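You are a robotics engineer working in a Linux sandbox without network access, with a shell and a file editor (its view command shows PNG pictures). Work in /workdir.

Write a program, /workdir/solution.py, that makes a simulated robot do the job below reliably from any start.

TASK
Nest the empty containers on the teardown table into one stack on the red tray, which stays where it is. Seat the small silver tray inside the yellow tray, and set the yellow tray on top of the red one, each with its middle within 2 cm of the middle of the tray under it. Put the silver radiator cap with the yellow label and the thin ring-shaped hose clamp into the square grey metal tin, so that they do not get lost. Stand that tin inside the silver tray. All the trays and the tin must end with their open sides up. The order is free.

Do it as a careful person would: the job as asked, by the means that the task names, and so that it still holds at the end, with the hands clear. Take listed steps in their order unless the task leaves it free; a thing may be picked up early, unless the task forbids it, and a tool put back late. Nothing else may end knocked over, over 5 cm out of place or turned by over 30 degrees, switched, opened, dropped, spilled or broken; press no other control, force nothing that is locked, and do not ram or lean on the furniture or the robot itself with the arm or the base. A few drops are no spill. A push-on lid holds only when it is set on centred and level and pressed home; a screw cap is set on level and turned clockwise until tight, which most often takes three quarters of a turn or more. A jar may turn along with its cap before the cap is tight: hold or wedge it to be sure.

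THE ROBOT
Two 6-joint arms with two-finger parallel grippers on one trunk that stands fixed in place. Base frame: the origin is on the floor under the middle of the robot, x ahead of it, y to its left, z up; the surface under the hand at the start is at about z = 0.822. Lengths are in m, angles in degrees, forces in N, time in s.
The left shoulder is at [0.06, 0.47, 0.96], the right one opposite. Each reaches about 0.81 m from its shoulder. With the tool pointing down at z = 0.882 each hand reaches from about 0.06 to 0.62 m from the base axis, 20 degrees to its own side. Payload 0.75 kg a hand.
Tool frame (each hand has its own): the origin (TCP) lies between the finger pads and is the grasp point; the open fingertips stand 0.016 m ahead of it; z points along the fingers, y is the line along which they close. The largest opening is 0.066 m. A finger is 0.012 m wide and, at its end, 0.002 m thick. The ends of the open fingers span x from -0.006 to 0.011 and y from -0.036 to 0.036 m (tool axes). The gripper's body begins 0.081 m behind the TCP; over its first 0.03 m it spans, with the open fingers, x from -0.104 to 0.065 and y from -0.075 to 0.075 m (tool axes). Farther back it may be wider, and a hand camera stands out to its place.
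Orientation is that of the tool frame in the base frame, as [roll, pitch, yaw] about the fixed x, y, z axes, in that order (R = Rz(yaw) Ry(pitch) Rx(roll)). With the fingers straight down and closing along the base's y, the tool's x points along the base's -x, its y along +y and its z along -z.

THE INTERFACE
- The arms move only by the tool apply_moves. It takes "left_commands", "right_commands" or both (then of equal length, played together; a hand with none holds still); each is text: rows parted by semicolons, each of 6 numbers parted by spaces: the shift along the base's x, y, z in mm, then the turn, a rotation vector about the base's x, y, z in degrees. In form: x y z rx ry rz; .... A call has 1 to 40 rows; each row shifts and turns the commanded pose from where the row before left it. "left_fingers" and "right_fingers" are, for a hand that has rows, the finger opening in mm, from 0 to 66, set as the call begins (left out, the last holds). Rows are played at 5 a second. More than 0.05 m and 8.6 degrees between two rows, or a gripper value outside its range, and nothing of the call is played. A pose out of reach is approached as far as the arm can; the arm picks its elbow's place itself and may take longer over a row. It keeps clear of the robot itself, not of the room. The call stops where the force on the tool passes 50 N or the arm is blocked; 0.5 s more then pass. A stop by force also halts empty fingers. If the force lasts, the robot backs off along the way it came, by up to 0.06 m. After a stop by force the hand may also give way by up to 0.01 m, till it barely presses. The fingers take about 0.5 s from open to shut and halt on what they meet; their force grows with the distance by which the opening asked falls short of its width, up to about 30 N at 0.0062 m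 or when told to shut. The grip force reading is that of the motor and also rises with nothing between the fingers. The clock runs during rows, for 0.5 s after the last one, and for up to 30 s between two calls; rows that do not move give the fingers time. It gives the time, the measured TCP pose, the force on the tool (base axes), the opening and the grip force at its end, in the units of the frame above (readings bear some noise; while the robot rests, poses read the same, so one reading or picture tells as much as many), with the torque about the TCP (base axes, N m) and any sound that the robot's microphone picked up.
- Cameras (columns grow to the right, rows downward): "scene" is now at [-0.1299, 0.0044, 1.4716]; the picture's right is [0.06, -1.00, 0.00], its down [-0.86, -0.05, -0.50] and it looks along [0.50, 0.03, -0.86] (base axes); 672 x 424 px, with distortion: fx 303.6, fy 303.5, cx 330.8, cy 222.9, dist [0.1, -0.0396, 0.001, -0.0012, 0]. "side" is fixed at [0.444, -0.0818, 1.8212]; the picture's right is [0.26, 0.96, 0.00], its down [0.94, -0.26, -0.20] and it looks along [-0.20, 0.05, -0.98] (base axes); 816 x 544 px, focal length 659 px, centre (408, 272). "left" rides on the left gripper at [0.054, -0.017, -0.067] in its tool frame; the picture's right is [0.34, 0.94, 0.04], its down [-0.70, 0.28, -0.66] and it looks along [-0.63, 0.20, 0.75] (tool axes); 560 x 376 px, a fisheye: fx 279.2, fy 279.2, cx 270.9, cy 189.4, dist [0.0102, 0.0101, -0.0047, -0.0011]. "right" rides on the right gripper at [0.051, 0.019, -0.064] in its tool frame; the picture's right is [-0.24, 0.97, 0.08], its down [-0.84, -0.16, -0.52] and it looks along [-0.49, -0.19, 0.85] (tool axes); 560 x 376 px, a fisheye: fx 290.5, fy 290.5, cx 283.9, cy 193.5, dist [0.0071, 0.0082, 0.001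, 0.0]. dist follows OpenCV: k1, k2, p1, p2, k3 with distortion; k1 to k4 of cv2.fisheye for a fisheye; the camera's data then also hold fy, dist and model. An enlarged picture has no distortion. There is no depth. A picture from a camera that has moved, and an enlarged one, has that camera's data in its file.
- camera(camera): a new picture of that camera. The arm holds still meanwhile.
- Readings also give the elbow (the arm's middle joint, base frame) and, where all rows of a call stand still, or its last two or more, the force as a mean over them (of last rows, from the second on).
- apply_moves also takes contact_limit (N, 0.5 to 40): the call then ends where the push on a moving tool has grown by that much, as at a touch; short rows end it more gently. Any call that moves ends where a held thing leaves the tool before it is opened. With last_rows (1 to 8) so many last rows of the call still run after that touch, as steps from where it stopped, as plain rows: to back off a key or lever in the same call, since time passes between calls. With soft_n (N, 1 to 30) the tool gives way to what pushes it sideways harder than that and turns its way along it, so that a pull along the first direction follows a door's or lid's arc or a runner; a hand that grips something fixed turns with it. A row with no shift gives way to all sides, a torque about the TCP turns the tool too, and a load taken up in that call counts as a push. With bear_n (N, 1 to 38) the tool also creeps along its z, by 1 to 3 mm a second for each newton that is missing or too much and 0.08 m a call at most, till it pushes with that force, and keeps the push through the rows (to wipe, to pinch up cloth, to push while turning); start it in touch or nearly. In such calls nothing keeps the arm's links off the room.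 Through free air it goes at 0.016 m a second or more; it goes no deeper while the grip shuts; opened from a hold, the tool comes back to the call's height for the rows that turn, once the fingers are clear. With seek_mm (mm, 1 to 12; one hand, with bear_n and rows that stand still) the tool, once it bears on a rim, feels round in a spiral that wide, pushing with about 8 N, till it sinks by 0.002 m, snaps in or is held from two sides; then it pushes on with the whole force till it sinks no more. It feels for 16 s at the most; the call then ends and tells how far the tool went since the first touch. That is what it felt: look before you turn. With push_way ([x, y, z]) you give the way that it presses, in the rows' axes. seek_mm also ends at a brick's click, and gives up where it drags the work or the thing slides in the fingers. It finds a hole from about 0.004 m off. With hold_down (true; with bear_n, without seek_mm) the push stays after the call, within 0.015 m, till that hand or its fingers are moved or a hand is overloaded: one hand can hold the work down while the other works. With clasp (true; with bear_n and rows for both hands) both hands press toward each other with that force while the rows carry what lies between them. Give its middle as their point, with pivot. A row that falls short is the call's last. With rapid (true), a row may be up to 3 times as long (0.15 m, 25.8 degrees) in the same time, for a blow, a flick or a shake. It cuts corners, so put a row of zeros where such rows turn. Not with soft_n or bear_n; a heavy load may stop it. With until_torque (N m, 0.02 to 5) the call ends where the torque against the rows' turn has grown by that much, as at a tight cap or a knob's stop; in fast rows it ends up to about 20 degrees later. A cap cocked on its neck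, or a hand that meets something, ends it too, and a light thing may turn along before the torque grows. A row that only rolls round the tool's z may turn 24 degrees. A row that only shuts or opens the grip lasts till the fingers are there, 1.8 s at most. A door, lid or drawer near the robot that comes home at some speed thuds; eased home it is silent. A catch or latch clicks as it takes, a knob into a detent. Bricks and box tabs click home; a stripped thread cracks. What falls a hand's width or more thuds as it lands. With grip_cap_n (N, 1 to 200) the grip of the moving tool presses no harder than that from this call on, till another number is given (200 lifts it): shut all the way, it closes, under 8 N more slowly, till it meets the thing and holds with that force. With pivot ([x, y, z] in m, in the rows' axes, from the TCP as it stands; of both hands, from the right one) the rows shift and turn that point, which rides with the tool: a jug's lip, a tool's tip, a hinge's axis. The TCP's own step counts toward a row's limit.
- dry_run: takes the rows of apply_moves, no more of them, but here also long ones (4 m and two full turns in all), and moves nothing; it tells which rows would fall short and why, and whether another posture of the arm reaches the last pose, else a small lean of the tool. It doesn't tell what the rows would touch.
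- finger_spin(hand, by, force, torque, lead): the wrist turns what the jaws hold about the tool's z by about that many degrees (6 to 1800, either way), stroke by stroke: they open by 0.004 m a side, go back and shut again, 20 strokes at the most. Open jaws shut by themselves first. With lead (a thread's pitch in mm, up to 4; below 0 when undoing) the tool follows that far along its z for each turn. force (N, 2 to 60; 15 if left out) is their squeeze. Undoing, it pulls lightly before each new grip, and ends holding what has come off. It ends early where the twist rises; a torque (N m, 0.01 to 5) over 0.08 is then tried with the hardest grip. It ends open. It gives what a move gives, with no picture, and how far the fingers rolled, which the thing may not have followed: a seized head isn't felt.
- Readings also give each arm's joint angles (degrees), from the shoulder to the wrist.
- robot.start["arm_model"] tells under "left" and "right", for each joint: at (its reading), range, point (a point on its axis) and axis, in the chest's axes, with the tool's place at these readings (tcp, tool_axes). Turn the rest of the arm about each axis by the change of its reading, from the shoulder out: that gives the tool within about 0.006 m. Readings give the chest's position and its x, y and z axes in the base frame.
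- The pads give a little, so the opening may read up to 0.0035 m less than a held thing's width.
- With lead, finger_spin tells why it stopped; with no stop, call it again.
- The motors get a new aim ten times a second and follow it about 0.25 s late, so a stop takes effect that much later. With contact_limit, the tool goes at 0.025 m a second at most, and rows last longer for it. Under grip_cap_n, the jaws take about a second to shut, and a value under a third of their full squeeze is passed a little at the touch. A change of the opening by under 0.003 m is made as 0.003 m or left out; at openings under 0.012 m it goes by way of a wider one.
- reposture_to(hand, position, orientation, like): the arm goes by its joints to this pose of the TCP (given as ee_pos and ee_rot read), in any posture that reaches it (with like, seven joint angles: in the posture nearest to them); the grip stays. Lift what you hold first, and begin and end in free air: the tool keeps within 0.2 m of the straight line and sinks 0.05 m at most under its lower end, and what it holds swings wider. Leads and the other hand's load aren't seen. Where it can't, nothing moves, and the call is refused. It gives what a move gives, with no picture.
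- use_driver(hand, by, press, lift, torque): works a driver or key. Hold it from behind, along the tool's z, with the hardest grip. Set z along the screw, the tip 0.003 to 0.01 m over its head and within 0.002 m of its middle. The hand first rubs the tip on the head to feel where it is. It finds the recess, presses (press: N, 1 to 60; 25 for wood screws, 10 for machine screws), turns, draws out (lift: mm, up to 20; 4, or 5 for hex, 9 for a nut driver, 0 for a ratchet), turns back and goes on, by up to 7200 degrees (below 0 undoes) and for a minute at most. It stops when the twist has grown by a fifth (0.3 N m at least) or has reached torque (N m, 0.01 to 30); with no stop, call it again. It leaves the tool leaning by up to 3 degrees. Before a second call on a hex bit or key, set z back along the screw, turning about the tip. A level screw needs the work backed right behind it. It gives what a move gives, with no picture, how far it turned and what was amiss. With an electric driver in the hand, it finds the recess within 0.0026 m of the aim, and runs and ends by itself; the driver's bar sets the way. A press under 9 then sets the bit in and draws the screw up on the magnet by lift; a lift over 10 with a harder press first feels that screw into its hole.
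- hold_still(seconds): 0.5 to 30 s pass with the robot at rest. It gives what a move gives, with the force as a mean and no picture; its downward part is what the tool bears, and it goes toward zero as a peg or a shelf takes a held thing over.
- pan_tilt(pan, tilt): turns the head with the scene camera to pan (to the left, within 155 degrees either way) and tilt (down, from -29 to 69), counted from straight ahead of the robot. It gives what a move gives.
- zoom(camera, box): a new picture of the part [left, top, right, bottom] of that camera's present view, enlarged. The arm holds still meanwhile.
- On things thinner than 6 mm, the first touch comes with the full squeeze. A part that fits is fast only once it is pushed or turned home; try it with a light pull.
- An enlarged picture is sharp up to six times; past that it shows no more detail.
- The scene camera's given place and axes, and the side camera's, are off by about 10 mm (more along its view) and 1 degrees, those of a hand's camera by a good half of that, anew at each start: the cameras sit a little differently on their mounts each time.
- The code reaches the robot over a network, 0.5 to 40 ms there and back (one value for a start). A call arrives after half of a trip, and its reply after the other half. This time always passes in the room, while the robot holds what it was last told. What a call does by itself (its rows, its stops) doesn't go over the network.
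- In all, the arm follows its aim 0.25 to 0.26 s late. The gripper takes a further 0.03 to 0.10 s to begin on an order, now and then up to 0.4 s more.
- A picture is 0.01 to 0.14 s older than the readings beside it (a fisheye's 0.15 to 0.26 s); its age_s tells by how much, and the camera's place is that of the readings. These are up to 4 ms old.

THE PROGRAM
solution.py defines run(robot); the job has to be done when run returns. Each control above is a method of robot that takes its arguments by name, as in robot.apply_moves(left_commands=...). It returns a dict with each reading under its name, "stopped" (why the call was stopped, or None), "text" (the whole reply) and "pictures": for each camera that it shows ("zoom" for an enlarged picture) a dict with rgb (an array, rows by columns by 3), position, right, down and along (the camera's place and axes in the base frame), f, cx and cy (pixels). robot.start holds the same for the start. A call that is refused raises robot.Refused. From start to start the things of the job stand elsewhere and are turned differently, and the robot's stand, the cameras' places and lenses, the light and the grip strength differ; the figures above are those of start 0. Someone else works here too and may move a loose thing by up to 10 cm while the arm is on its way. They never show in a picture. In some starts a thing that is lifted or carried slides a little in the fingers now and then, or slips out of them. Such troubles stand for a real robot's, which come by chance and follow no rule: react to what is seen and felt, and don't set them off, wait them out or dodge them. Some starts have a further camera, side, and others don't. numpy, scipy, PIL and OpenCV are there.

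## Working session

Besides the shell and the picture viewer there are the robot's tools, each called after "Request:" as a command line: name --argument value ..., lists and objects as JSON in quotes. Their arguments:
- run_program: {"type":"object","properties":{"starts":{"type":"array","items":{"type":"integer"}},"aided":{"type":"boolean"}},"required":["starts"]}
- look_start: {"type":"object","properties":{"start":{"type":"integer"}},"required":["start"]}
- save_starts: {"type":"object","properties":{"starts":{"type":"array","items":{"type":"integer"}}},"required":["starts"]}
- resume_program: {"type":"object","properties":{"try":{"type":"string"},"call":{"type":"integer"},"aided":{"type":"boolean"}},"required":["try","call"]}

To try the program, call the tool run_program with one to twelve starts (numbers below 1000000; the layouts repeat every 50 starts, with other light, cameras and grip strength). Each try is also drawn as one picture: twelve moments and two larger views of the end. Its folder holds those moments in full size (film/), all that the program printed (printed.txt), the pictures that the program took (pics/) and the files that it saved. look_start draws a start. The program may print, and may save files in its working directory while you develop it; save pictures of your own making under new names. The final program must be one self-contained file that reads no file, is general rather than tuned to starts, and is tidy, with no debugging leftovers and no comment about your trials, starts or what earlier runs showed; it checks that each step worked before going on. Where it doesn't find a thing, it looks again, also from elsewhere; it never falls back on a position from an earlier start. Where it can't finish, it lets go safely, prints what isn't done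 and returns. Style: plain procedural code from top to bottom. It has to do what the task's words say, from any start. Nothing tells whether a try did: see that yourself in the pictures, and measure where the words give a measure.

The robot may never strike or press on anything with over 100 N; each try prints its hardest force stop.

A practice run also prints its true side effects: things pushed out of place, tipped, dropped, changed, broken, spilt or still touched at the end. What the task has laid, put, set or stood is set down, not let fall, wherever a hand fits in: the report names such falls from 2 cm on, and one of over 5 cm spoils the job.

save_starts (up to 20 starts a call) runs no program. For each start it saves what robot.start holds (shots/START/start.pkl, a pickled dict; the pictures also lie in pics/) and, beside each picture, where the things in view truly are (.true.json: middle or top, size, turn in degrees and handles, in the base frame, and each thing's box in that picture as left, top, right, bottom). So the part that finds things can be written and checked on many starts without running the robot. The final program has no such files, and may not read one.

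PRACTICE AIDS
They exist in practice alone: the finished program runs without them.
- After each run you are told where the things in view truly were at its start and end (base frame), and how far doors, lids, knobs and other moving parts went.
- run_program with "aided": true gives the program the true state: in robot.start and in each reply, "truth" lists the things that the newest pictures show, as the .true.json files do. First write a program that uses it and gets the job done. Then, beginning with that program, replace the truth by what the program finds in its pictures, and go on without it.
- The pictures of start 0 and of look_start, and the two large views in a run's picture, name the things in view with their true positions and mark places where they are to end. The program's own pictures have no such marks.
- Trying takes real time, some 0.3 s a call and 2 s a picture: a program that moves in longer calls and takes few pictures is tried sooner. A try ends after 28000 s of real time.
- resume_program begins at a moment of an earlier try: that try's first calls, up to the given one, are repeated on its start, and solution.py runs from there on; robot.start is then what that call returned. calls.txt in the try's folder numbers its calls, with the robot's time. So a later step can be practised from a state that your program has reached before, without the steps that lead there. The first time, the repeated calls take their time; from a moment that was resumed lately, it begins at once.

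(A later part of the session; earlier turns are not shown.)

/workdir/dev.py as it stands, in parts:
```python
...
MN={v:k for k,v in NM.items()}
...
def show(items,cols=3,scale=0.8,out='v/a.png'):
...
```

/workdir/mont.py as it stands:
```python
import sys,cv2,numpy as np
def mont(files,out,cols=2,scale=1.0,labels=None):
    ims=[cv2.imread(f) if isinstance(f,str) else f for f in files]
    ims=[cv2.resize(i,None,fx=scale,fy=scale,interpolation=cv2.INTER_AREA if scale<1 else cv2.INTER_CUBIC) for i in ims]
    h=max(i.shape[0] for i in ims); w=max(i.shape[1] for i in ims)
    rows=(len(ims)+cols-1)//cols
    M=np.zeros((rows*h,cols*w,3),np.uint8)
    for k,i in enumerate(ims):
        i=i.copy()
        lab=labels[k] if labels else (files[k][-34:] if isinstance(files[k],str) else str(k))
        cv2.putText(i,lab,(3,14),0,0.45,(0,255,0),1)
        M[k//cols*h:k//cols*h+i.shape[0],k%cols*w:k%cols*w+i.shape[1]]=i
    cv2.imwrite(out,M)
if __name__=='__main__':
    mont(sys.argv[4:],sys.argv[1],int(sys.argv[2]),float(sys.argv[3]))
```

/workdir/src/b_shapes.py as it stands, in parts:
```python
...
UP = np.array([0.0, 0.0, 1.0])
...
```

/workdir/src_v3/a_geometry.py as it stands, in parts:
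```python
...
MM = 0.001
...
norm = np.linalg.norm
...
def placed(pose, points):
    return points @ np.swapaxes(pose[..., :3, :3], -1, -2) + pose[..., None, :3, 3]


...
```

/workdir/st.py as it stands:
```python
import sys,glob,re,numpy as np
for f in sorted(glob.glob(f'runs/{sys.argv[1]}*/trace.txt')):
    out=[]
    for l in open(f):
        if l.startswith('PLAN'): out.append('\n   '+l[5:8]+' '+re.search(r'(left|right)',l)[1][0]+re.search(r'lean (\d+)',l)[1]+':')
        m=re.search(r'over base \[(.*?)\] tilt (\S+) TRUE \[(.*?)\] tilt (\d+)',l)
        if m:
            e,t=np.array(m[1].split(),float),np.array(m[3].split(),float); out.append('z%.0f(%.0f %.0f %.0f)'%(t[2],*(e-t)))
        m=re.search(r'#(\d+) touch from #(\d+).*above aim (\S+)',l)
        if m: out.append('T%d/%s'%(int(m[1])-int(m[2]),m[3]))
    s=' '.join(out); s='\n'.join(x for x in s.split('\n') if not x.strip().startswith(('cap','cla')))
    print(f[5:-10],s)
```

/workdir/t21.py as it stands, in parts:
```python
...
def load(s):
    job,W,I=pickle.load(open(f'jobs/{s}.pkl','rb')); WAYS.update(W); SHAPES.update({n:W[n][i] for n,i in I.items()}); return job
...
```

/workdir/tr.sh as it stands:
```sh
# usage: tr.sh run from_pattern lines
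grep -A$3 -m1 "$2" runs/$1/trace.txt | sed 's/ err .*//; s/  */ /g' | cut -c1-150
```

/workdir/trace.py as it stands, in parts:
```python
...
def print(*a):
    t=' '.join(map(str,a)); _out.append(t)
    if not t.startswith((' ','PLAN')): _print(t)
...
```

Request:
run_program --starts '[58,54,57,79,78,74,72,70,66,59,53,51]' --aided true

```text
start 58: the program ran to its end; ended at 458 s after 229 calls; force stops 0; side effects: none; picture: runs/018_start58/film.png
truly, at the start (base frame, m): bolt tray middle [0.329, 0.045, 0.833], turned -95.0 degrees; sorting tray middle [0.475, 0.062, 0.839], turned -94.0 degrees; parts tray middle [0.446, -0.178, 0.839], turned 156.0 degrees; radiator cap middle [0.325, -0.342, 0.831], turned -36.0 degrees; screw tin middle [0.451, -0.41, 0.854], turned 88.0 degrees; hose clamp middle [0.286, -0.135, 0.825], turned -62.0 degrees; fitted oil filter middle [0.632, -0.318, 0.909], turned -79.0 degrees; oil filter housing middle [0.632, -0.318, 0.842], turned -79.0 degrees; piston tray middle [0.63, 0.132, 0.834], turned -94.0 degrees
truly, at the end (base frame, m): bolt tray middle [0.445, -0.182, 0.877], turned -14.0 degrees; sorting tray middle [0.447, -0.18, 0.879], turned 166.0 degrees; parts tray middle [0.446, -0.178, 0.839], turned 156.0 degrees; radiator cap middle [0.452, -0.176, 0.883], turned -56.0 degrees; screw tin middle [0.444, -0.182, 0.902], turned 76.0 degrees; hose clamp middle [0.426, -0.194, 0.888], turned -76.0 degrees; camshaft middle [0.252, -0.828, 0.843], turned -94.0 degrees; wiring harness middle [0.3, -0.869, 0.856], turned -94.0 degrees; valve spring middle [0.569, 0.389, 0.845], turned 152.0 degrees; wiring harness middle [0.577, -0.649, 0.846], turned -80.0 degrees; rocker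 arm middle [0.597, 0.461, 0.829], turned -119.0 degrees; timing cover middle [0.461, -0.853, 0.864], turned -114.0 degrees
Done.
calls 229 pictures 132 cpu 129

start 54: the program ran to its end; ended at 701 s after 336 calls; force stops 0; side effects: none; picture: runs/018_start54/film.png
truly, at the start (base frame, m): bolt tray middle [0.308, 0.043, 0.826], turned -95.0 degrees; sorting tray middle [0.449, 0.223, 0.832], turned -89.0 degrees; parts tray middle [0.436, -0.166, 0.832], turned -28.0 degrees; radiator cap middle [0.301, -0.326, 0.825], turned 7.0 degrees; screw tin middle [0.404, -0.46, 0.847], turned 5.0 degrees; hose clamp middle [0.28, -0.222, 0.818], turned -11.0 degrees; fitted oil filter middle [0.6, -0.284, 0.902], turned -109.0 degrees; oil filter housing middle [0.6, -0.284, 0.835], turned -109.0 degrees; piston tray middle [0.61, 0.138, 0.827], turned -94.0 degrees
truly, at the end (base frame, m): bolt tray middle [0.436, -0.168, 0.87], turned -18.0 degrees; sorting tray middle [0.44, -0.167, 0.872], turned 162.0 degrees; parts tray middle [0.436, -0.166, 0.832], turned -28.0 degrees; radiator cap middle [0.434, -0.168, 0.877], turned 26.0 degrees; screw tin middle [0.434, -0.167, 0.895], turned -18.0 degrees; hose clamp middle [0.438, -0.167, 0.894], turned -66.0 degrees; camshaft middle [0.234, -0.823, 0.836], turned -94.0 degrees; wiring harness middle [0.282, -0.863, 0.85], turned -94.0 degrees; valve spring middle [0.536, 0.371, 0.838], turned -148.0 degrees; wiring harness middle [0.571, -0.597, 0.839], turned -120.0 degrees; rocker arm middle [0.576, 0.467, 0.822], turned -119.0 degrees; timing cover middle [0.468, -0.829, 0.857], turned -119.0 degrees
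stopped in row 11 (right hand): the held thing left the tool; the commanded pose is now the measured one
stopped in row 12 (right hand): the held thing left the tool; the commanded pose is now the measured one
stopped in row 9 (right hand): the held thing left the tool; the commanded pose is now the measured one
Done.
calls 336 pictures 186 cpu 178

start 57: the program ran to its end; ended at 548 s after 277 calls; force stops 0; side effects: none; picture: runs/018_start57/film.png
truly, at the start (base frame, m): bolt tray middle [0.375, 0.127, 0.839], turned -86.0 degrees; sorting tray middle [0.516, 0.235, 0.845], turned -88.0 degrees; parts tray middle [0.541, -0.054, 0.845], turned 106.0 degrees; radiator cap middle [0.423, -0.293, 0.838], turned -94.0 degrees; screw tin middle [0.54, -0.225, 0.86], turned -170.0 degrees; hose clamp middle [0.373, -0.105, 0.831], turned 88.0 degrees; fitted oil filter middle [0.721, -0.17, 0.916], turned -89.0 degrees
truly, at the end (base frame, m): bolt tray middle [0.524, -0.057, 0.883], turned -86.0 degrees; sorting tray middle [0.538, -0.053, 0.885], turned -86.0 degrees; parts tray middle [0.541, -0.053, 0.845], turned 106.0 degrees; radiator cap middle [0.532, -0.06, 0.89], turned -117.0 degrees; screw tin middle [0.52, -0.059, 0.908], turned -179.0 degrees; hose clamp middle [0.531, -0.063, 0.907], turned 53.0 degrees; camshaft middle [0.394, -0.735, 0.85], turned -88.0 degrees; wiring harness middle [0.446, -0.77, 0.863], turned -88.0 degrees; valve spring middle [0.577, 0.514, 0.851], turned -130.0 degrees; maxi fuse middle [0.58, 0.44, 0.83], turned -121.0 degrees; rocker arm middle [0.594, 0.585, 0.836], turned -113.0 degrees; relay middle [0.639, 0.496, 0.844], turned 163.0 degrees
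the silver tray is not where it was
the tin does not go down to its place
Done.
calls 277 pictures 160 cpu 154

start 79: the program ran to its end; ended at 588 s after 284 calls; force stops 0; side effects: none; picture: runs/018_start79/film.png
truly, at the start (base frame, m): bolt tray middle [0.364, 0.224, 0.835], turned -95.0 degrees; sorting tray middle [0.508, 0.152, 0.841], turned -92.0 degrees; parts tray middle [0.517, -0.095, 0.841], turned 90.0 degrees; radiator cap middle [0.356, -0.184, 0.834], turned -66.0 degrees; screw tin middle [0.52, -0.39, 0.856], turned -123.0 degrees; hose clamp middle [0.358, -0.015, 0.827], turned 154.0 degrees; fitted oil filter middle [0.669, -0.265, 0.911], turned -92.0 degrees; oil filter housing middle [0.669, -0.265, 0.844], turned -92.0 degrees
truly, at the end (base frame, m): bolt tray middle [0.52, -0.098, 0.879], turned -101.0 degrees; sorting tray middle [0.518, -0.094, 0.881], turned -100.0 degrees; parts tray middle [0.517, -0.095, 0.841], turned 90.0 degrees; radiator cap middle [0.518, -0.097, 0.886], turned -58.0 degrees; screw tin middle [0.517, -0.099, 0.904], turned -102.0 degrees; hose clamp middle [0.512, -0.105, 0.903], turned -147.0 degrees; camshaft middle [0.271, -0.751, 0.845], turned -95.0 degrees; wiring harness middle [0.318, -0.792, 0.859], turned -95.0 degrees; timing cover middle [0.479, -0.78, 0.866], turned -115.0 degrees; wiring harness middle [0.587, -0.565, 0.848], turned -122.0 degrees; valve spring middle [0.606, 0.382, 0.847], turned -116.0 degrees; steering pump middle [0.351, -0.95, 0.888], turned -123.0 degrees; rocker arm middle [0.646, 0.531, 0.831], turned -120.0 degrees
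the cap is not where it was
Done.
calls 284 pictures 159 cpu 162

start 78: the program ran to its end; ended at 462 s after 228 calls; force stops 0; side effects: none; picture: runs/018_start78/film.png
truly, at the start (base frame, m): bolt tray middle [0.344, 0.08, 0.825], turned -96.0 degrees; sorting tray middle [0.488, 0.236, 0.831], turned -89.0 degrees; parts tray middle [0.487, -0.104, 0.831], turned 163.0 degrees; radiator cap middle [0.332, -0.336, 0.824], turned -93.0 degrees; screw tin middle [0.545, -0.361, 0.846], turned 158.0 degrees; hose clamp middle [0.395, -0.205, 0.817], turned 69.0 degrees; fitted oil filter middle [0.697, -0.217, 0.902], turned -125.0 degrees; oil filter housing middle [0.697, -0.217, 0.834], turned -125.0 degrees
truly, at the end (base frame, m): bolt tray middle [0.486, -0.104, 0.869], turned 173.0 degrees; sorting tray middle [0.487, -0.103, 0.871], turned 173.0 degrees; parts tray middle [0.487, -0.104, 0.831], turned 163.0 degrees; radiator cap middle [0.485, -0.104, 0.876], turned -51.0 degrees; screw tin middle [0.483, -0.104, 0.894], turned 173.0 degrees; hose clamp middle [0.49, -0.116, 0.892], turned 34.0 degrees; camshaft middle [0.338, -0.753, 0.836], turned -89.0 degrees; wiring harness middle [0.389, -0.789, 0.849], turned -89.0 degrees; valve spring middle [0.563, 0.467, 0.837], turned -137.0 degrees; rocker arm middle [0.574, 0.561, 0.822], turned -114.0 degrees; maxi fuse middle [0.568, 0.396, 0.816], turned -61.0 degrees; timing cover middle [0.548, -0.76, 0.857], turned -109.0 degrees; relay middle [0.621, 0.461, 0.83], turned 148.0 degrees
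Done.
calls 228 pictures 127 cpu 126

start 74: the program ran to its end; ended at 547 s after 277 calls; force stops 0; side effects: none; picture: runs/018_start74/film.png
truly, at the start (base frame, m): bolt tray middle [0.29, 0.023, 0.827], turned -100.0 degrees; sorting tray middle [0.438, 0.185, 0.833], turned -92.0 degrees; parts tray middle [0.459, -0.183, 0.833], turned 80.0 degrees; radiator cap middle [0.297, -0.383, 0.826], turned 136.0 degrees; screw tin middle [0.424, -0.369, 0.848], turned -109.0 degrees; hose clamp middle [0.291, -0.206, 0.819], turned -21.0 degrees; coolant tank cap middle [0.662, -0.036, 0.934], turned -138.0 degrees; fitted oil filter middle [0.62, -0.241, 0.903], turned -93.0 degrees; piston tray middle [0.594, 0.186, 0.828], turned -90.0 degrees; coolant tank middle [0.685, -0.016, 0.869], turned -138.0 degrees
truly, at the end (base frame, m): bolt tray middle [0.458, -0.181, 0.871], turned -90.0 degrees; sorting tray middle [0.46, -0.181, 0.873], turned -90.0 degrees; parts tray middle [0.459, -0.183, 0.833], turned 80.0 degrees; radiator cap middle [0.457, -0.176, 0.878], turned 136.0 degrees; screw tin middle [0.455, -0.18, 0.896], turned -89.0 degrees; hose clamp middle [0.461, -0.182, 0.896], turned -32.0 degrees; camshaft middle [0.284, -0.798, 0.837], turned -90.0 degrees; wiring harness middle [0.334, -0.835, 0.851], turned -90.0 degrees; rocker arm middle [0.538, 0.512, 0.823], turned -115.0 degrees; wiring harness middle [0.533, -0.566, 0.84], turned -120.0 degrees; valve spring middle [0.57, 0.435, 0.839], turned -160.0 degrees; timing cover middle [0.494, -0.808, 0.858], turned -110.0 degrees; valve lifter middle [0.563, 0.67, 0.826], turned 48.0 degrees; flange bolt middle [0.587, 0.548, 0.819], turned -175.0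 degrees; flange bolt middle [0.596, 0.492, 0.819], turned -56.0 degrees
the clamp is not where it was
Done.
calls 277 pictures 155 cpu 146

start 72: the program ran to its end; ended at 447 s after 222 calls; force stops 0; side effects: none; picture: runs/018_start72/film.png
truly, at the start (base frame, m): bolt tray middle [0.31, 0.12, 0.825], turned -93.0 degrees; sorting tray middle [0.446, 0.191, 0.831], turned -88.0 degrees; parts tray middle [0.477, -0.121, 0.831], turned 79.0 degrees; radiator cap middle [0.297, -0.245, 0.824], turned 93.0 degrees; screw tin middle [0.385, -0.333, 0.846], turned -63.0 degrees; hose clamp middle [0.318, -0.103, 0.817], turned -173.0 degrees; fitted oil filter middle [0.625, -0.177, 0.902], turned -103.0 degrees; oil filter housing middle [0.625, -0.177, 0.834], turned -103.0 degrees; piston tray middle [0.616, 0.204, 0.826], turned -91.0 degrees; wiring harness middle [0.554, -0.566, 0.839], turned -76.0 degrees
truly, at the end (base frame, m): bolt tray middle [0.483, -0.125, 0.869], turned -92.0 degrees; sorting tray middle [0.479, -0.121, 0.871], turned -91.0 degrees; parts tray middle [0.477, -0.121, 0.831], turned 79.0 degrees; radiator cap middle [0.474, -0.125, 0.876], turned 41.0 degrees; screw tin middle [0.478, -0.127, 0.894], turned -93.0 degrees; hose clamp middle [0.476, -0.119, 0.893], turned 130.0 degrees; camshaft middle [0.255, -0.758, 0.836], turned -93.0 degrees; wiring harness middle [0.303, -0.798, 0.849], turned -93.0 degrees; valve spring middle [0.535, 0.415, 0.837], turned -120.0 degrees; timing cover middle [0.453, -0.784, 0.857], turned -121.0 degrees; wiring harness middle [0.554, -0.566, 0.839], turned -76.0 degrees; rocker arm middle [0.577, 0.537, 0.822], turned -118.0 degrees; relay middle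 [0.618, 0.427, 0.83], turned 128.0 degrees; maxi fuse middle [0.583, 0.368, 0.816], turned -130.0 degrees
Done.
calls 222 pictures 124 cpu 120

start 70: the program ran to its end; ended at 462 s after 230 calls; force stops 0; side effects: none; picture: runs/018_start70/film.png
truly, at the start (base frame, m): bolt tray middle [0.343, 0.139, 0.827], turned -84.0 degrees; sorting tray middle [0.478, 0.261, 0.833], turned -83.0 degrees; parts tray middle [0.49, -0.046, 0.833], turned 107.0 degrees; radiator cap middle [0.416, -0.32, 0.825], turned 107.0 degrees; screw tin middle [0.496, -0.251, 0.848], turned -90.0 degrees; hose clamp middle [0.393, -0.139, 0.819], turned 45.0 degrees; fitted oil filter middle [0.694, -0.145, 0.903], turned -95.0 degrees
truly, at the end (base frame, m): bolt tray middle [0.49, -0.041, 0.871], turned -83.0 degrees; sorting tray middle [0.49, -0.044, 0.873], turned -83.0 degrees; parts tray middle [0.49, -0.046, 0.833], turned 107.0 degrees; radiator cap middle [0.488, -0.048, 0.877], turned 75.0 degrees; screw tin middle [0.488, -0.046, 0.896], turned -83.0 degrees; hose clamp middle [0.492, -0.04, 0.894], turned 46.0 degrees; camshaft middle [0.414, -0.729, 0.837], turned -84.0 degrees; wiring harness middle [0.468, -0.761, 0.851], turned -84.0 degrees; rocker arm middle [0.537, 0.6, 0.823], turned -109.0 degrees; valve spring middle [0.582, 0.531, 0.839], turned -149.0 degrees; relay middle [0.586, 0.487, 0.831], turned -172.0 degrees
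the tin is not where it was
Done.
calls 230 pictures 130 cpu 129

start 66: the program ran to its end; ended at 587 s after 283 calls; force stops 0; side effects: none; picture: runs/018_start66/film.png
truly, at the start (base frame, m): bolt tray middle [0.327, 0.181, 0.833], turned -82.0 degrees; sorting tray middle [0.47, 0.243, 0.839], turned -90.0 degrees; parts tray middle [0.509, -0.079, 0.839], turned -89.0 degrees; radiator cap middle [0.366, -0.161, 0.832], turned 1.0 degrees; screw tin middle [0.422, -0.266, 0.854], turned 173.0 degrees; hose clamp middle [0.334, 0.011, 0.825], turned 115.0 degrees; fitted oil filter middle [0.684, -0.185, 0.909], turned -101.0 degrees; oil filter housing middle [0.684, -0.185, 0.842], turned -101.0 degrees
truly, at the end (base frame, m): bolt tray middle [0.506, -0.078, 0.877], turned -99.0 degrees; sorting tray middle [0.509, -0.077, 0.879], turned -99.0 degrees; parts tray middle [0.509, -0.079, 0.839], turned -89.0 degrees; radiator cap middle [0.504, -0.08, 0.884], turned 39.0 degrees; screw tin middle [0.502, -0.076, 0.902], turned 171.0 degrees; hose clamp middle [0.505, -0.074, 0.901], turned 121.0 degrees; camshaft middle [0.36, -0.769, 0.843], turned -87.0 degrees; valve spring middle [0.521, 0.44, 0.845], turned -139.0 degrees; wiring harness middle [0.413, -0.803, 0.857], turned -87.0 degrees; rocker arm middle [0.545, 0.547, 0.829], turned -100.0 degrees; flange bolt middle [0.606, 0.523, 0.825], turned -91.0 degrees; flange bolt middle [0.598, 0.591, 0.825], turned -173.0 degrees; relay middle [0.615, 0.441, 0.837], turned 157.0 degrees; valve lifter middle [0.568, 0.711, 0.832], turned 50.0 degrees; timing cover middle [0.571, -0.768, 0.864], turned -107.0 degrees
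the cap is not where it was
Done.
calls 283 pictures 156 cpu 155

start 59: the program ran to its end; ended at 511 s after 249 calls; force stops 0; side effects: none; picture: runs/018_start59/film.png
truly, at the start (base frame, m): bolt tray middle [0.363, 0.248, 0.833], turned -80.0 degrees; sorting tray middle [0.496, 0.298, 0.839], turned -77.0 degrees; parts tray middle [0.504, 0.015, 0.839], turned -81.0 degrees; radiator cap middle [0.394, -0.145, 0.832], turned 99.0 degrees; screw tin middle [0.48, -0.278, 0.854], turned 36.0 degrees; hose clamp middle [0.362, 0.054, 0.825], turned -46.0 degrees
truly, at the end (base frame, m): bolt tray middle [0.498, 0.017, 0.877], turned -72.0 degrees; sorting tray middle [0.506, 0.014, 0.879], turned -71.0 degrees; parts tray middle [0.504, 0.015, 0.839], turned -81.0 degrees; radiator cap middle [0.499, 0.014, 0.884], turned 117.0 degrees; screw tin middle [0.498, 0.014, 0.902], turned 17.0 degrees; hose clamp middle [0.493, 0.022, 0.901], turned -44.0 degrees; camshaft middle [0.454, -0.691, 0.843], turned -84.0 degrees; wiring harness middle [0.508, -0.722, 0.857], turned -84.0 degrees; valve spring middle [0.577, 0.523, 0.845], turned -118.0 degrees; rocker arm middle [0.548, 0.634, 0.83], turned -117.0 degrees
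the cap is not where it was
Done.
calls 249 pictures 139 cpu 129

start 53: the program ran to its end; ended at 523 s after 273 calls; force stops 0; side effects: none; picture: runs/018_start53/film.png
truly, at the start (base frame, m): bolt tray middle [0.344, 0.199, 0.835], turned -92.0 degrees; sorting tray middle [0.482, 0.217, 0.841], turned -92.0 degrees; parts tray middle [0.465, -0.101, 0.841], turned -119.0 degrees; radiator cap middle [0.336, -0.343, 0.833], turned -172.0 degrees; screw tin middle [0.473, -0.337, 0.856], turned -77.0 degrees; hose clamp middle [0.328, -0.077, 0.827], turned 168.0 degrees; fitted oil filter middle [0.627, -0.228, 0.911], turned -132.0 degrees; oil filter housing middle [0.627, -0.228, 0.844], turned -132.0 degrees
truly, at the end (base frame, m): bolt tray middle [0.472, -0.101, 0.879], turned -109.0 degrees; sorting tray middle [0.47, -0.101, 0.881], turned -109.0 degrees; parts tray middle [0.466, -0.101, 0.841], turned -119.0 degrees; radiator cap middle [0.471, -0.098, 0.885], turned 116.0 degrees; screw tin middle [0.471, -0.101, 0.904], turned -109.0 degrees; hose clamp middle [0.467, -0.091, 0.902], turned 115.0 degrees; camshaft middle [0.303, -0.76, 0.845], turned -91.0 degrees; wiring harness middle [0.353, -0.798, 0.858], turned -91.0 degrees; valve spring middle [0.575, 0.465, 0.847], turned -172.0 degrees; timing cover middle [0.513, -0.773, 0.866], turned -111.0 degrees; rocker arm middle [0.578, 0.546, 0.831], turned -116.0 degrees; wiring harness middle [0.604, -0.544, 0.848], turned -72.0 degrees; relay middle [0.631, 0.448, 0.839], turned 163.0 degrees
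Done.
calls 273 pictures 154 cpu 140

start 51: the program ran to its end; ended at 451 s after 215 calls; force stops 0; side effects: none; picture: runs/018_start51/film.png
truly, at the start (base frame, m): bolt tray middle [0.351, 0.022, 0.826], turned -89.0 degrees; sorting tray middle [0.496, 0.112, 0.832], turned -86.0 degrees; parts tray middle [0.496, -0.113, 0.832], turned 91.0 degrees; radiator cap middle [0.322, -0.26, 0.825], turned -102.0 degrees; screw tin middle [0.532, -0.303, 0.847], turned 158.0 degrees; hose clamp middle [0.349, -0.103, 0.818], turned 24.0 degrees; fitted oil filter middle [0.672, -0.242, 0.903], turned -96.0 degrees; oil filter housing middle [0.672, -0.242, 0.835], turned -96.0 degrees
truly, at the end (base frame, m): bolt tray middle [0.495, -0.112, 0.87], turned -100.0 degrees; sorting tray middle [0.496, -0.112, 0.872], turned -99.0 degrees; parts tray middle [0.496, -0.113, 0.832], turned 91.0 degrees; radiator cap middle [0.495, -0.114, 0.877], turned -54.0 degrees; screw tin middle [0.494, -0.113, 0.895], turned 170.0 degrees; hose clamp middle [0.501, -0.112, 0.895], turned 34.0 degrees; camshaft middle [0.32, -0.808, 0.837], turned -92.0 degrees; wiring harness middle [0.369, -0.846, 0.85], turned -92.0 degrees; valve spring middle [0.58, 0.419, 0.838], turned -125.0 degrees; rocker arm middle [0.607, 0.496, 0.823], turned -117.0 degrees; timing cover middle [0.529, -0.823, 0.858], turned -112.0 degrees; wiring harness middle [0.646, -0.593, 0.84], turned -39.0 degrees; maxi fuse middle [0.596, 0.343, 0.817], turned -138.0 degrees
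Done.
calls 215 pictures 119 cpu 129
```

```bash
cd /workdir && sh tr.sh 018_start57 "PLAN tin" 200 | grep -v "sight [ry]" | tail -n +18 | head -90; echo; grep -E "PLAN|TEXT" runs/018_start54/trace.txt | cut -c1-100; python3 st.py 018_start57
```

```text
 #228 scene tin m0.69 n61 ok [ 0.8 -0.2 1.0 -0.3 -0.5 0.1]
 #229 move right [-3.5 35.1 -0.3] miss [ 1.4 -0.9 -0.8 -0.1 0.0 -0.2] strain 0.00
 #230 grip m0.58 n23 [ 0.1 0.0 -0.0 0.0 -0.0 0.0] open 3.3
 #231 scene tin m0.72 n59 ok [-0.4 2.1 -1.3 0.1 0.1 -0.2]
 #232 move right [-4.8 33.5 2.1] miss [-0.4 1.6 -0.9 -0.0 -0.1 -0.2] strain 0.00
 #233 grip m0.56 n23 [-0.0 -0.1 -0.0 -0.0 0.0 -0.0] open 3.3
 #234 scene tin m0.73 n55 ok [-0.7 -0.8 -0.6 -0.1 0.1 -0.2]
 #235 move right [-2.7 34.0 1.5] miss [-0.0 0.5 -1.5 -0.5 0.1 0.0] strain 0.13
 #236 grip m0.62 n23 [ 0.1 -0.1 -0.0 -0.1 -0.0 -0.1] open 3.3
 #237 scene tin m0.67 n54 ok [-0.2 0.7 1.0 -0.0 0.2 -0.2]
 #236 sight silver m0.00 n3 NO [0.0 0.0 0.0 0.0 0.0 0.0]
 load tin over base [-1.9 0.0 67.7] tilt 1.0 TRUE [-6.0 0.0 71.0] tilt 1
 #238 move right [ 0.8 -0.7 -28.2] miss [-0.6 1.4 1.8 0.2 -0.1 -0.1] strain 0.12
 #239 grip m0.60 n23 [ 0.1 0.0 0.0 -0.0 -0.0 0.0] open 3.3
 #240 scene tin m0.71 n52 ok [ 2.8 0.5 0.9 0.1 -0.1 -0.2]
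 #239 sight silver m0.00 n7 NO [0.0 0.0 0.0 0.0 0.0 0.0]
 load tin over base [ 2.3 1.7 43.4] tilt 0.3 TRUE [-4.0 1.0 46.0] tilt 0
 #241 move right [-2.2 -1.4 -3.2] miss [ 0.8 -0.3 -1.1 0.2 -0.1 0.0] strain 0.00
 #242 grip m0.59 n23 [ 0.0 -0.0 0.0 -0.0 -0.0 -0.0] open 3.3
 #243 scene tin m0.68 n54 ok [ 0.4 0.0 0.0 0.0 -0.1 -0.0]
 #242 sight silver m0.00 n8 NO [0.0 0.0 0.0 0.0 0.0 0.0]
 load tin over base [ 1.3 0.0 39.1] tilt 0.3 TRUE [-5.0 0.0 42.0] tilt 0
 #244 move right [ -1.2 0.2 -35.0] miss [ 3.4 -1.0 17.1 0.9 -2.1 0.1] strain 0.00
 #245 touch from #244 moved [-1.3 -1.1 0.0 -0.3 0.4 -0.1] above aim 17.7
 #246 grip m0.50 n21 [-3.1 -2.5 1.7 -2.0 4.3 -0.8] open 3.3
 #247 scene tin m0.53 n42 ok [-0.6 0.8 -1.1 -0.4 -0.1 0.3]
 #246 sight silver m0.00 n10 NO [0.0 0.0 0.0 0.0 0.0 0.0]
 load tin over base [-5.4 -3.8 23.3] tilt 3.2 TRUE [-5.0 -2.0 23.0] tilt 7
the tin does not go down to its place
 #248 move right [ 0.0 0.0 45.7] miss [-2.6 1.4 -8.8 -0.7 1.7 0.2] strain 0.00
 #249 fit silver tray m0.77 w0 [513.5 -62.1 869.4] yaw 92.9 tilt 1.4 from guess [ 0.2 -2.6 -1.3 -1.4 -0.0 -1.8]
PLAN tin right -> silver tray lean 32 cost 0.0 carry 115-115 grip [ -8.6 -37.3 59.3] goal [511.8 -61.2 875.0] yaw 3 0s
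 #250 grip m0.62 n19 [-3.4 0.8 -1.6 0.7 4.0 0.3] open 3.3
 #251 scene tin m0.63 n53 ok [ 0.9 -0.0 0.5 0.1 0.2 -0.2]
 #252 move right [-4.6 -2.5 9.4] miss [ 1.6 0.8 1.1 -0.1 -0.2 -0.1] strain 0.00
 #253 grip m0.68 n18 [-0.2 0.3 -0.1 0.1 0.2 0.2] open 3.3
 #254 scene tin m0.69 n49 ok [ 1.3 -1.1 -0.8 0.3 -0.1 -0.3]
 #255 move right [-1.7 -0.6 -1.5] miss [-1.7 -1.4 0.2 -0.3 -0.0 0.1] strain 0.00
 #256 grip m0.69 n18 [-0.1 0.1 -0.0 0.1 0.1 0.1] open 3.3
 #257 scene tin m0.66 n50 ok [ 0.2 -0.2 -0.4 0.0 -0.1 -0.2]
 #258 move right [3.7 1.8 0.2] miss [-0.3 -2.8 -0.0 -0.0 0.1 -0.0] strain 0.00
 #259 grip m0.72 n18 [-0.0 0.1 -0.1 0.1 0.1 0.1] open 3.3
 #260 scene tin m0.66 n49 ok [ 0.3 -0.3 -0.5 0.0 -0.1 -0.2]
 #259 sight silver m0.00 n1 NO [0.0 0.0 0.0 0.0 0.0 0.0]
 load tin over base [ 0.1 -2.9 68.1] tilt 0.2 TRUE [-4.0 -5.0 70.0] tilt 0
 #261 move right [ -0.3 2.9 -28.2] miss [ 0.4 1.9 2.8 0.3 -0.4 0.0] strain 0.00
 #262 grip m0.65 n19 [-0.1 0.1 -0.0 0.0 0.0 0.1] open 3.3
 #263 scene tin m0.67 n50 ok [-0.1 -0.2 -0.5 -0.1 0.1 -0.4]
 #262 sight silver m0.00 n9 NO [0.0 0.0 0.0 0.0 0.0 0.0]
 load tin over base [ 0.5 1.8 42.6] tilt 0.3 TRUE [-4.0 0.0 45.0] tilt 1
 #264 move right [ -0.3 -1.5 -38.5] miss [ 0.1 -3.1 -0.6 0.2 -0.2 -0.0] strain 0.00
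 #267 touch from #264 moved [ 0.9 0.4 -0.7 0.0 -0.4 0.1] above aim -1.1
 #268 grip m0.70 n19 [-0.3 -0.2 -0.2 -0.3 0.2 0.2] open 3.3
 #269 scene tin m0.69 n25 ok [ 0.7 -0.8 -1.1 -0.3 0.1 -0.6]
 #268 sight silver m0.85 n12 ok [-0.0 0.1 0.1 -0.0 -0.1 -0.3]
 load tin over base [ 2.2 -4.1 2.4] tilt 0.4 TRUE [-3.0 -4.0 5.0] tilt 1
 #271 move right [ 0.0 0.0 64.4] miss [ 0.7 2.7 0.6 -0.0 0.5 -0.1] strain 0.00
 #273 move right [-245.3 -479.6 99.9] miss [ 2.0 -0.5 16.5 1.3 -0.9 -0.8] strain 0.00
 #274 fit tin m0.73 w0 [506.9 -64.0 874.1] yaw 0.2 tilt 0.6 from guess [-7.1 1.4 0.7 -0.2 -0.1 -2.1]
 #275 fit silver tray m0.81 w0 [511.8 -61.9 869.8] yaw 92.9 tilt 0.9 from guess [ 0.0 -0.7 -1.2 -0.9 -0.2 0.0]
 #276 fit yellow tray m0.86 w0 [525.5 -57.3 867.7] yaw 93.5 tilt 0.5 from guess [ -2.3 -2.1 0.6 0.2 1.6 178.3]
 #277 fit red tray m0.88 w0 [531.8 -58.6 824.2] yaw 105.1 tilt 0.7 from guess [ 0.3 0.0 -0.3 0.0 -0.0 -0.0]
Done.
calls 277 pictures 160 cpu 154

PLAN cap right -> tin lean 0 cost 0.1 carry 44-101 grip [ 4.4  0.0 27.0] goal [ 419.7 -458.6  837.5]
PLAN clamp right -> tin lean 0 cost 0.6 carry 72-101 grip [ 4.4  0.0 19.0] goal [ 415.6 -459.8  837.
PLAN yellow tray left -> None lean 14 cost 5.5 carry 60-72 grip [-97.9   0.4  27.6] goal [459.5  77.
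PLAN yellow tray right -> red tray lean 14 cost 1.0 carry 72-72 grip [97.9 -8.1 25.5] goal [ 449.4 -
    TEXT 119 stopped in row 11 (right hand): the held thing left the tool; the commanded pose is now
PLAN yellow tray right -> red tray lean 14 cost 1.0 carry 72-72 grip [-97.9   8.1  25.5] goal [ 449.
    TEXT 142 stopped in row 12 (right hand): the held thing left the tool; the commanded pose is now
PLAN yellow tray right -> red tray lean 21 cost 1.5 carry 72-72 grip [  1.6 -67.9  27.5] goal [ 449.
    TEXT 165 stopped in row 9 (right hand): the held thing left the tool; the commanded pose is now 
PLAN yellow tray right -> red tray lean 7 cost 1.9 carry 72-72 grip [97.9 -6.3 26.3] goal [ 449.3 -1
PLAN silver tray right -> yellow tray lean 0 cost 0.3 carry 116-116 grip [-63.0  -4.4  26.0] goal [ 
PLAN tin right -> silver tray lean 0 cost 0.0 carry 32-116 grip [  4.4 -37.9  62.0] goal [ 445.3 -16
018_start57 
   yel l35: z97(-2 -0 1) z55(-1 -1 1) z48(-2 -1 0) z53(-1 -0 0) T3/0.7 z41(-1 -0 0) 
   sil r28: 
   sil r28: z77(5 3 -5) z61(9 6 -7) z56(11 5 -10) z59(13 5 -12) T3/-0.6 z15(13 1 -14) 
   tin r28: z71(4 0 -3) z46(6 1 -3) z42(6 0 -3) T1/17.7 z23(-0 -2 0) 
   tin r32: z70(4 2 -2) z45(4 2 -2) T3/-1.1 z5(5 -0 -3)
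```

```bash
cd /workdir && sh tr.sh 018_start57 "PLAN silver" 200 | sed '/PLAN tin/,$d' | sed 's/strain.*//' | tail -n +8 | cut -c1-105 | head -130
```

```text
 #144 move right [-106.1 -646.0 100.2] miss [ 1.9 -3.6 17.0 1.8 -0.1 -0.6] 
 #145 fit tin m0.68 w0 [ 530.0 -231.7 824.3] yaw 10.6 tilt 2.0 from guess [ 2.6 -1.1 -0.3 -0.8 -1.8 -0.0]
 #146 fit silver tray m0.70 w0 [364.7 123.4 824.7] yaw 93.5 tilt 0.5 from guess [ 0.1 0.0 0.2 0.1 -0.5 -0
 #150 fit silver tray m0.70 w0 [364.8 123.4 824.7] yaw 93.5 tilt 0.5 from guess [-1.3 -1.1 1.1 -1.2 0.1 -
 #151 fit yellow tray m0.88 w0 [528.9 -55.1 866.7] yaw 95.5 tilt 0.5 from guess [-0.0 -0.0 0.0 -0.0 0.0 -
 #152 fit red tray m0.89 w0 [531.5 -58.6 824.5] yaw 105.1 tilt 0.7 from guess [ 0.0 -0.0 -0.1 -0.0 0.0 0.
PLAN silver tray right -> yellow tray lean 28 cost 3.6 carry 115-115 grip [-62.9 11.4 22.1] goal [528.9 -
 #154 move right [ 95.1 643.4 -117.4] miss [ -1.1 1.7 -17.4 0.8 0.5 0.2] 
 #155 sight silver m0.68 n89 ok [-1.1 -1.7 -1.4 0.6 0.6 0.2]
 #156 move right [ 2.2 0.1 -76.2] miss [-0.5 -2.2 3.6 0.1 -0.3 -0.3] 
 #157 sight silver m0.66 n79 ok [-1.3 0.6 -0.2 0.1 -0.3 -0.3]
 #158 move right [ 1.8 1.6 -35.4] miss [ 0.6 -2.7 -1.1 0.2 0.1 -0.3] 
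 #159 sight silver m0.61 n71 ok [-0.3 -0.0 -0.0 -0.0 -0.2 -0.1]
 #160 move right [ -0.2 2.7 -24.9] miss [-1.7 -1.1 -0.5 -0.5 0.1 0.4] 
 #161 sight silver m0.59 n45 ok [ 0.2 0.5 0.3 -0.1 0.2 -0.0]
 #163 move right [ 0.0 0.0 115.8] miss [-1.9 2.0 -9.0 -1.2 1.0 0.2] 
 #164 grip m0.54 n33 [-0.3 0.1 -0.1 -0.4 -0.1 0.0] open 3.6
 #165 scene silver m0.00 n0 NO [0.0 0.0 0.0 0.0 0.0 0.0]
 #166 move right [ 24.1 -26.5 9.0] miss [ 2.2 2.1 1.4 0.1 0.1 -0.3] 
 #167 sight red tr m0.75 n13 ok [ 1.2 1.8 0.1 0.2 -0.1 0.2]
 #167 grip m0.63 n33 [ 0.4 -0.4 -0.5 -0.8 -0.4 -0.3] open 3.7
 #168 scene silver m0.87 n28 ok [ 1.0 -1.4 -3.2 0.3 0.2 0.2]
 #169 move right [ 19.7 -28.4 1.4] miss [ 1.4 0.0 2.2 0.5 0.2 -0.2] 
 #170 sight red tr m0.86 n15 ok [-0.7 -0.2 -0.1 0.0 0.1 -0.4]
 #170 sight yellow m0.87 n13 ok [-0.6 0.6 -0.4 0.1 -0.1 -0.0]
 #170 grip m0.65 n33 [ 0.1 -0.1 -0.0 -0.2 -0.2 0.0] open 3.7
 #171 scene silver m0.78 n43 ok [ 0.0 -0.4 0.5 0.0 0.0 0.0]
 #172 move right [ 23.8 -25.9 -2.3] miss [-0.3 -0.7 -0.8 0.0 0.2 -0.1] 
 #173 sight yellow m0.85 n18 ok [-1.1 -2.8 4.1 -0.7 -0.2 -0.4]
 #173 grip m0.67 n32 [ 0.1 -0.0 -0.0 -0.1 -0.2 0.0] open 3.7
 #174 scene silver m0.72 n54 ok [-2.0 4.5 1.3 -0.4 -0.7 -0.0]
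 #175 move right [ 27.4 -26.8 -4.5] miss [-0.1 -0.6 0.0 0.1 0.0 0.3] 
 #176 grip m0.69 n32 [ 0.0 -0.0 -0.0 -0.0 -0.1 0.0] open 3.7
 #177 scene silver m0.75 n54 ok [ 1.6 1.4 -1.3 0.0 -0.5 0.2]
 #178 move right [ 22.5 -26.7 1.2] miss [-0.6 1.8 1.9 0.1 -0.1 0.1] 
 #179 grip m0.69 n32 [ 0.1 -0.0 -0.2 -0.0 -0.1 0.0] open 3.7
 #180 scene silver m0.77 n56 ok [ 2.9 -0.4 -1.6 -0.2 -0.4 -0.1]
 #181 move right [ 21.6 -27.3 -0.1] miss [-0.9 -1.1 -0.5 -0.0 0.2 -0.2] 
 #182 grip m0.68 n32 [-0.1 0.0 -0.2 0.0 -0.0 -0.0] open 3.7
 #183 scene silver m0.78 n68 ok [ 0.5 -1.9 -1.9 0.2 0.6 0.2]
 #184 move right [ 24.5 -22.9 2.6] miss [-1.3 -0.5 0.1 0.1 0.2 0.2] 
 #185 grip m0.71 n32 [ 0.1 0.0 0.0 0.0 -0.2 -0.0] open 3.7
 #186 scene silver m0.74 n72 ok [ 1.4 -0.8 -0.9 0.1 0.5 0.2]
 #185 sight yellow m0.00 n3 NO [0.0 0.0 0.0 0.0 0.0 0.0]
 load sil over base [-0.4 -1.1 72.1] tilt 0.6 TRUE [-5.0 -4.0 77.0] tilt 3
 #187 move right [ -0.2 1.3 -19.9] miss [ 1.0 -0.4 3.1 0.5 -0.5 -0.0] 
 #188 grip m0.71 n32 [-0.0 0.0 -0.0 0.0 -0.1 -0.0] open 3.7
 #189 scene silver m0.76 n70 ok [ 3.7 1.8 -2.1 0.2 -0.4 0.2]
 #188 sight yellow m0.00 n2 NO [0.0 0.0 0.0 0.0 0.0 0.0]
 load sil over base [ 4.8 1.7 53.9] tilt 1.3 TRUE [-4.0 -4.0 61.0] tilt 2
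 #190 move right [-4.6 -1.4 -1.0] miss [-2.7 -1.8 -2.6 -0.6 0.9 0.0] 
 #191 grip m0.65 n32 [-0.1 0.0 -0.2 -0.0 0.0 0.0] open 3.7
 #192 scene silver m0.76 n65 ok [ 3.0 0.1 -2.4 0.1 -0.3 0.1]
 #191 sight yellow m0.00 n2 NO [0.0 0.0 0.0 0.0 0.0 0.0]
 load sil over base [-0.2 -1.9 46.2] tilt 0.8 TRUE [-11.0 -7.0 56.0] tilt 4
 #193 move right [-0.2 1.7 5.2] miss [ 1.0 -0.1 -2.4 -0.0 0.0 0.3] 
 #194 grip m0.71 n32 [ 0.1 0.0 0.1 0.0 -0.2 -0.1] open 3.7
 #195 scene silver m0.78 n68 ok [ 2.5 -0.2 -2.3 0.1 -0.1 0.1]
 #194 sight yellow m0.00 n3 NO [0.0 0.0 0.0 0.0 0.0 0.0]
 load sil over base [ 3.3 -0.2 47.5] tilt 0.3 TRUE [-10.0 -5.0 59.0] tilt 4
 #196 move right [ -3.5 0.5 -42.8] miss [-0.7 0.1 4.9 0.4 -0.6 -0.5] 
 #199 touch from #196 moved [-1.3 -0.6 -5.5 -0.4 0.4 -0.1] above aim -0.6
 #200 grip m0.67 n29 [ 0.0 -0.0 -0.0 -0.0 -0.1 -0.0] open 3.7
 #201 scene silver m0.84 n44 ok [ 0.2 -2.2 -1.7 -0.2 0.3 -0.3]
 #200 sight yellow m0.00 n2 NO [0.0 0.0 0.0 0.0 0.0 0.0]
 load sil over base [-1.0 -2.8 1.4] tilt 0.8 TRUE [-14.0 -4.0 15.0] tilt 4
 #203 move right [ 0.0 0.0 109.1] miss [ 4.6 6.4 17.1 1.2 -1.2 -0.1] 
 #205 move right [-265.2 -464.8 83.4] miss [ 1.1 -2.3 9.3 0.1 2.3 -0.5] 
 #206 fit tin m0.68 w0 [ 530.0 -231.7 824.3] yaw 10.6 tilt 2.0 from guess [ 2.5 -1.1 -0.2 -0.8 -1.8 -0.0]
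 #207 fit silver tray m0.77 w0 [513.9 -59.8 870.0] yaw 94.6 tilt 0.7 from guess [-14.0 -1.9 1.9 0.1 0.3 0
 #208 fit yellow tray m0.88 w2 [528.7 -64.7 846.5] yaw -84.8 tilt 13.5 from guess [ -0.2 -9.6 -20.2 -1.8 
 #209 fit red tray m0.89 w0 [531.5 -58.6 824.5] yaw 105.1 tilt 0.8 from guess [ 0.0 -0.0 0.0 -0.0 0.0 -0.
```

```bash
cd /workdir && cat > t24.py <<'E'
from dev import *
import re
R={}
for f in sorted(glob.glob('runs/01[578]*/log.pkl')):
    run=f[5:-8]; L=pickle.load(open(f,'rb')); T={t['name']:t for t in L['start']['truth']}; TT={}
    for i,r in enumerate(L['rec']):
        for t in r[2].get('truth',[]) or []: T[t['name']]=t
        TT[i+1]=dict(T)
    ns={(int(m[1]),m[2]) for l in open(f[:-7]+'trace.txt') if (m:=re.match(r'\s+#(\d+) scene (tin|silver) .* ok',l))}
    for F in L['fits']:
        if (F['n'],F['name'][:6]) in ns and F['match']>0.5:
            T=TT[F['n']]; V=L['views'][F['n']]; n=F['name']; t=T[MN[n]]
            e=placed(F['pose'],UP[None]*t['size'][2]/2)[0]-V['poses']['red tray'][:3,3]-0.02*UP-(np.array(t['centre'])-T['parts tray']['centre'])
            ray=(F['pose']-F['cam'])[:3,3]; ray/=norm(ray)
            R.setdefault((n,run),[]).append((e@ray/MM,(e+(F['expected']-F['pose'])[:3,3])@ray/MM))
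for (n,run),v in sorted(R.items()):
    v=np.array(v)[-8:]; print(n[:3],run[9:].rjust(2),'fit',' '.join('%d'%x for x in v[:,0]),'| prior',' '.join('%d'%x for x in v[:,1]))
E
python3 t24.py; python3 -c "
from dev import *
show([('018_start57',[183,192,240])],3,0.9)"
```

```text
sil 10 fit 44 25 19 27 4 29 28 8 | prior -3 -1 0 0 -1 0 0 0
sil 12 fit 0 20 6 1 15 -6 -4 -2 | prior 0 0 0 -4 -5 -5 -7 -6
sil 24 fit 24 0 1 1 9 0 0 0 | prior 0 0 0 0 1 1 2 1
sil 25 fit 0 4 1 -2 -4 -6 -6 -6 | prior -3 -2 -7 -8 -7 -6 -3 -3
sil 26 fit 25 30 27 24 21 21 12 11 | prior -3 -1 1 3 5 6 2 0
sil 27 fit 1 2 24 25 26 26 25 17 | prior -3 -3 -3 -1 1 3 0 -3
sil 28 fit 3 2 1 -3 | prior -1 -1 -2 -3
sil 29 fit 15 0 18 19 -1 -2 -2 -2 | prior 2 4 3 3 1 0 -2 -1
sil 52 fit 22 20 2 14 24 23 25 -2 | prior -5 -5 -4 -3 -2 -2 -3 -3
sil 56 fit 0 1 4 5 8 19 6 8 | prior 0 0 1 0 1 0 1 0
sil 61 fit 17 27 28 28 28 28 25 1 | prior 1 3 5 7 9 2 -1 -4
sil 63 fit 10 16 18 24 20 15 8 4 | prior -5 -7 -7 -4 -1 -2 -7 -7
sil 65 fit 20 20 13 5 0 -2 -2 0 | prior -7 -7 -9 -5 -5 -6 -6 -6
sil 67 fit 2 3 2 1 2 6 7 0 | prior 0 0 -1 -2 -1 -2 -1 -1
sil 69 fit 2 18 19 19 9 26 28 0 | prior -3 -3 -4 -5 -3 -2 -2 -4
sil 73 fit 10 44 23 0 25 24 23 0 | prior -2 -3 -3 -4 -2 -2 -3 -4
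sil 75 fit -1 0 -7 -13 | prior -2 -1 -1 -1
sil 51 fit 18 18 0 1 0 0 0 0 | prior -1 -3 -2 -2 -1 -1 -1 -2
sil 53 fit -2 -3 -4 -5 -5 5 -7 -6 | prior -1 -2 -4 -4 -5 -5 -7 -6
sil 54 fit 5 4 5 1 0 -5 -4 -4 | prior 0 -1 -1 -1 -1 -1 -2 -4
sil 57 fit 55 61 30 29 64 66 66 40 | prior -3 -1 1 1 3 7 10 14
sil 58 fit 0 3 8 6 0 -5 -7 -6 | prior -6 -3 -4 -5 -4 -2 -1 -4
sil 59 fit 7 45 50 56 30 14 4 | prior -2 -1 0 5 8 9 9
sil 66 fit -2 -4 2 -2 11 -4 -3 -1 | prior -3 -3 -3 -3 -4 -3 -2 -2
sil 70 fit 17 4 0 16 19 9 5 7 | prior -1 -2 -4 -4 -2 0 0 0
sil 72 fit 11 16 17 12 9 17 15 16 | prior 0 -2 -3 -3 -2 -2 -4 -5
sil 74 fit 11 0 1 2 1 0 -1 0 | prior 0 2 1 1 0 0 0 0
sil 78 fit 2 3 0 -1 | prior 0 0 0 0
sil 79 fit 24 24 16 26 24 14 24 -3 | prior 2 4 3 2 2 0 0 0
tin 10 fit 17 17 11 27 10 11 12 7 | prior 0 0 1 0 1 0 -1 0
tin 12 fit -4 -4 -4 -5 -6 -7 19 0 | prior -4 -4 -6 -6 -6 -3 -3 -1
tin 24 fit 3 2 2 2 2 9 4 5 | prior 0 0 0 0 0 -1 -1 0
tin 25 fit -2 13 12 14 3 0 -9 -9 | prior 1 3 3 4 5 6 3 6
tin 26 fit -1 -3 2 -2 0 14 -4 -9 | prior -1 -1 -2 -3 -3 -1 0 -1
tin 27 fit -1 -9 -8 -9 -6 8 -4 -5 | prior 0 -3 -5 -8 -4 -4 -4 -3
tin 28 fit 1 -2 -1 3 0 0 -2 -52 | prior -2 -2 -2 -3 -2 -1 -2 -1
tin 29 fit -3 28 32 3 -1 4 -4 -1 | prior -1 -1 -2 -3 0 0 0 1
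tin 52 fit 0 15 23 19 -3 -4 -2 -4 | prior -1 -1 -1 0 -2 -10 -9 -5
tin 56 fit 3 6 9 21 25 24 6 6 | prior 0 0 0 2 4 4 2 2
tin 61 fit -3 0 3 2 -1 -3 2 3 | prior -4 -5 -5 -4 -4 -5 -4 -1
tin 63 fit 31 33 18 18 -7 -6 -7 25 | prior 6 6 5 6 4 -1 -4 -6
tin 65 fit -3 -2 -1 1 1 2 3 -3 | prior -4 -2 -3 -3 -2 -1 0 0
tin 67 fit -3 -4 -3 -3 -3 -3 -4 -3 | prior -1 -1 0 -4 -5 -3 -3 -3
tin 69 fit 0 0 4 6 0 5 6 -3 | prior 0 0 0 0 0 0 -3 -2
tin 73 fit 19 18 22 23 23 24 22 2 | prior -3 -3 -3 -4 -6 -5 -6 -3
tin 75 fit 0 -3 1 20 -1 29 28 -16 | prior 2 2 -3 -3 -4 -3 -2 0
tin 51 fit -1 2 0 1 0 1 -3 -1 | prior -6 -6 -5 -6 -2 0 -1 -1
tin 53 fit -3 11 -4 -9 -6 -5 -5 -7 | prior -4 -5 -5 -6 -7 -8 -8 -9
tin 54 fit 1 -4 -3 -6 -7 -5 -5 -6 | prior -4 -5 -6 -7 -6 -7 -6 -5
tin 57 fit -5 7 0 15 12 13 18 19 | prior 1 -1 -1 -2 -1 -1 0 0
tin 58 fit -17 -8 -24 -4 -10 -9 40 -57 | prior 0 0 -3 -5 -6 -4 -4 -3
tin 59 fit 12 5 1 6 6 6 4 4 | prior -2 -2 -2 -3 -3 -2 -1 -1
tin 66 fit -3 -9 -7 -6 -7 0 0 -5 | prior 0 -1 -7 -5 -4 -3 -4 -4
tin 70 fit 0 17 18 -4 -1 -3 24 29 | prior -2 -2 -2 -2 0 0 0 0
tin 72 fit -4 -2 -1 -1 13 17 21 -2 | prior -4 -5 -5 -5 -6 -5 -4 -2
tin 74 fit -5 -3 -4 -4 38 1 -5 | prior -4 -3 -4 -5 -1 0 -1
tin 78 fit -1 -2 -2 4 0 0 -1 20 | prior -1 -3 -3 -4 -2 -1 -2 -1
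tin 79 fit 25 26 46 34 56 36 1 0 | prior -2 -2 -1 0 0 1 0 1
```

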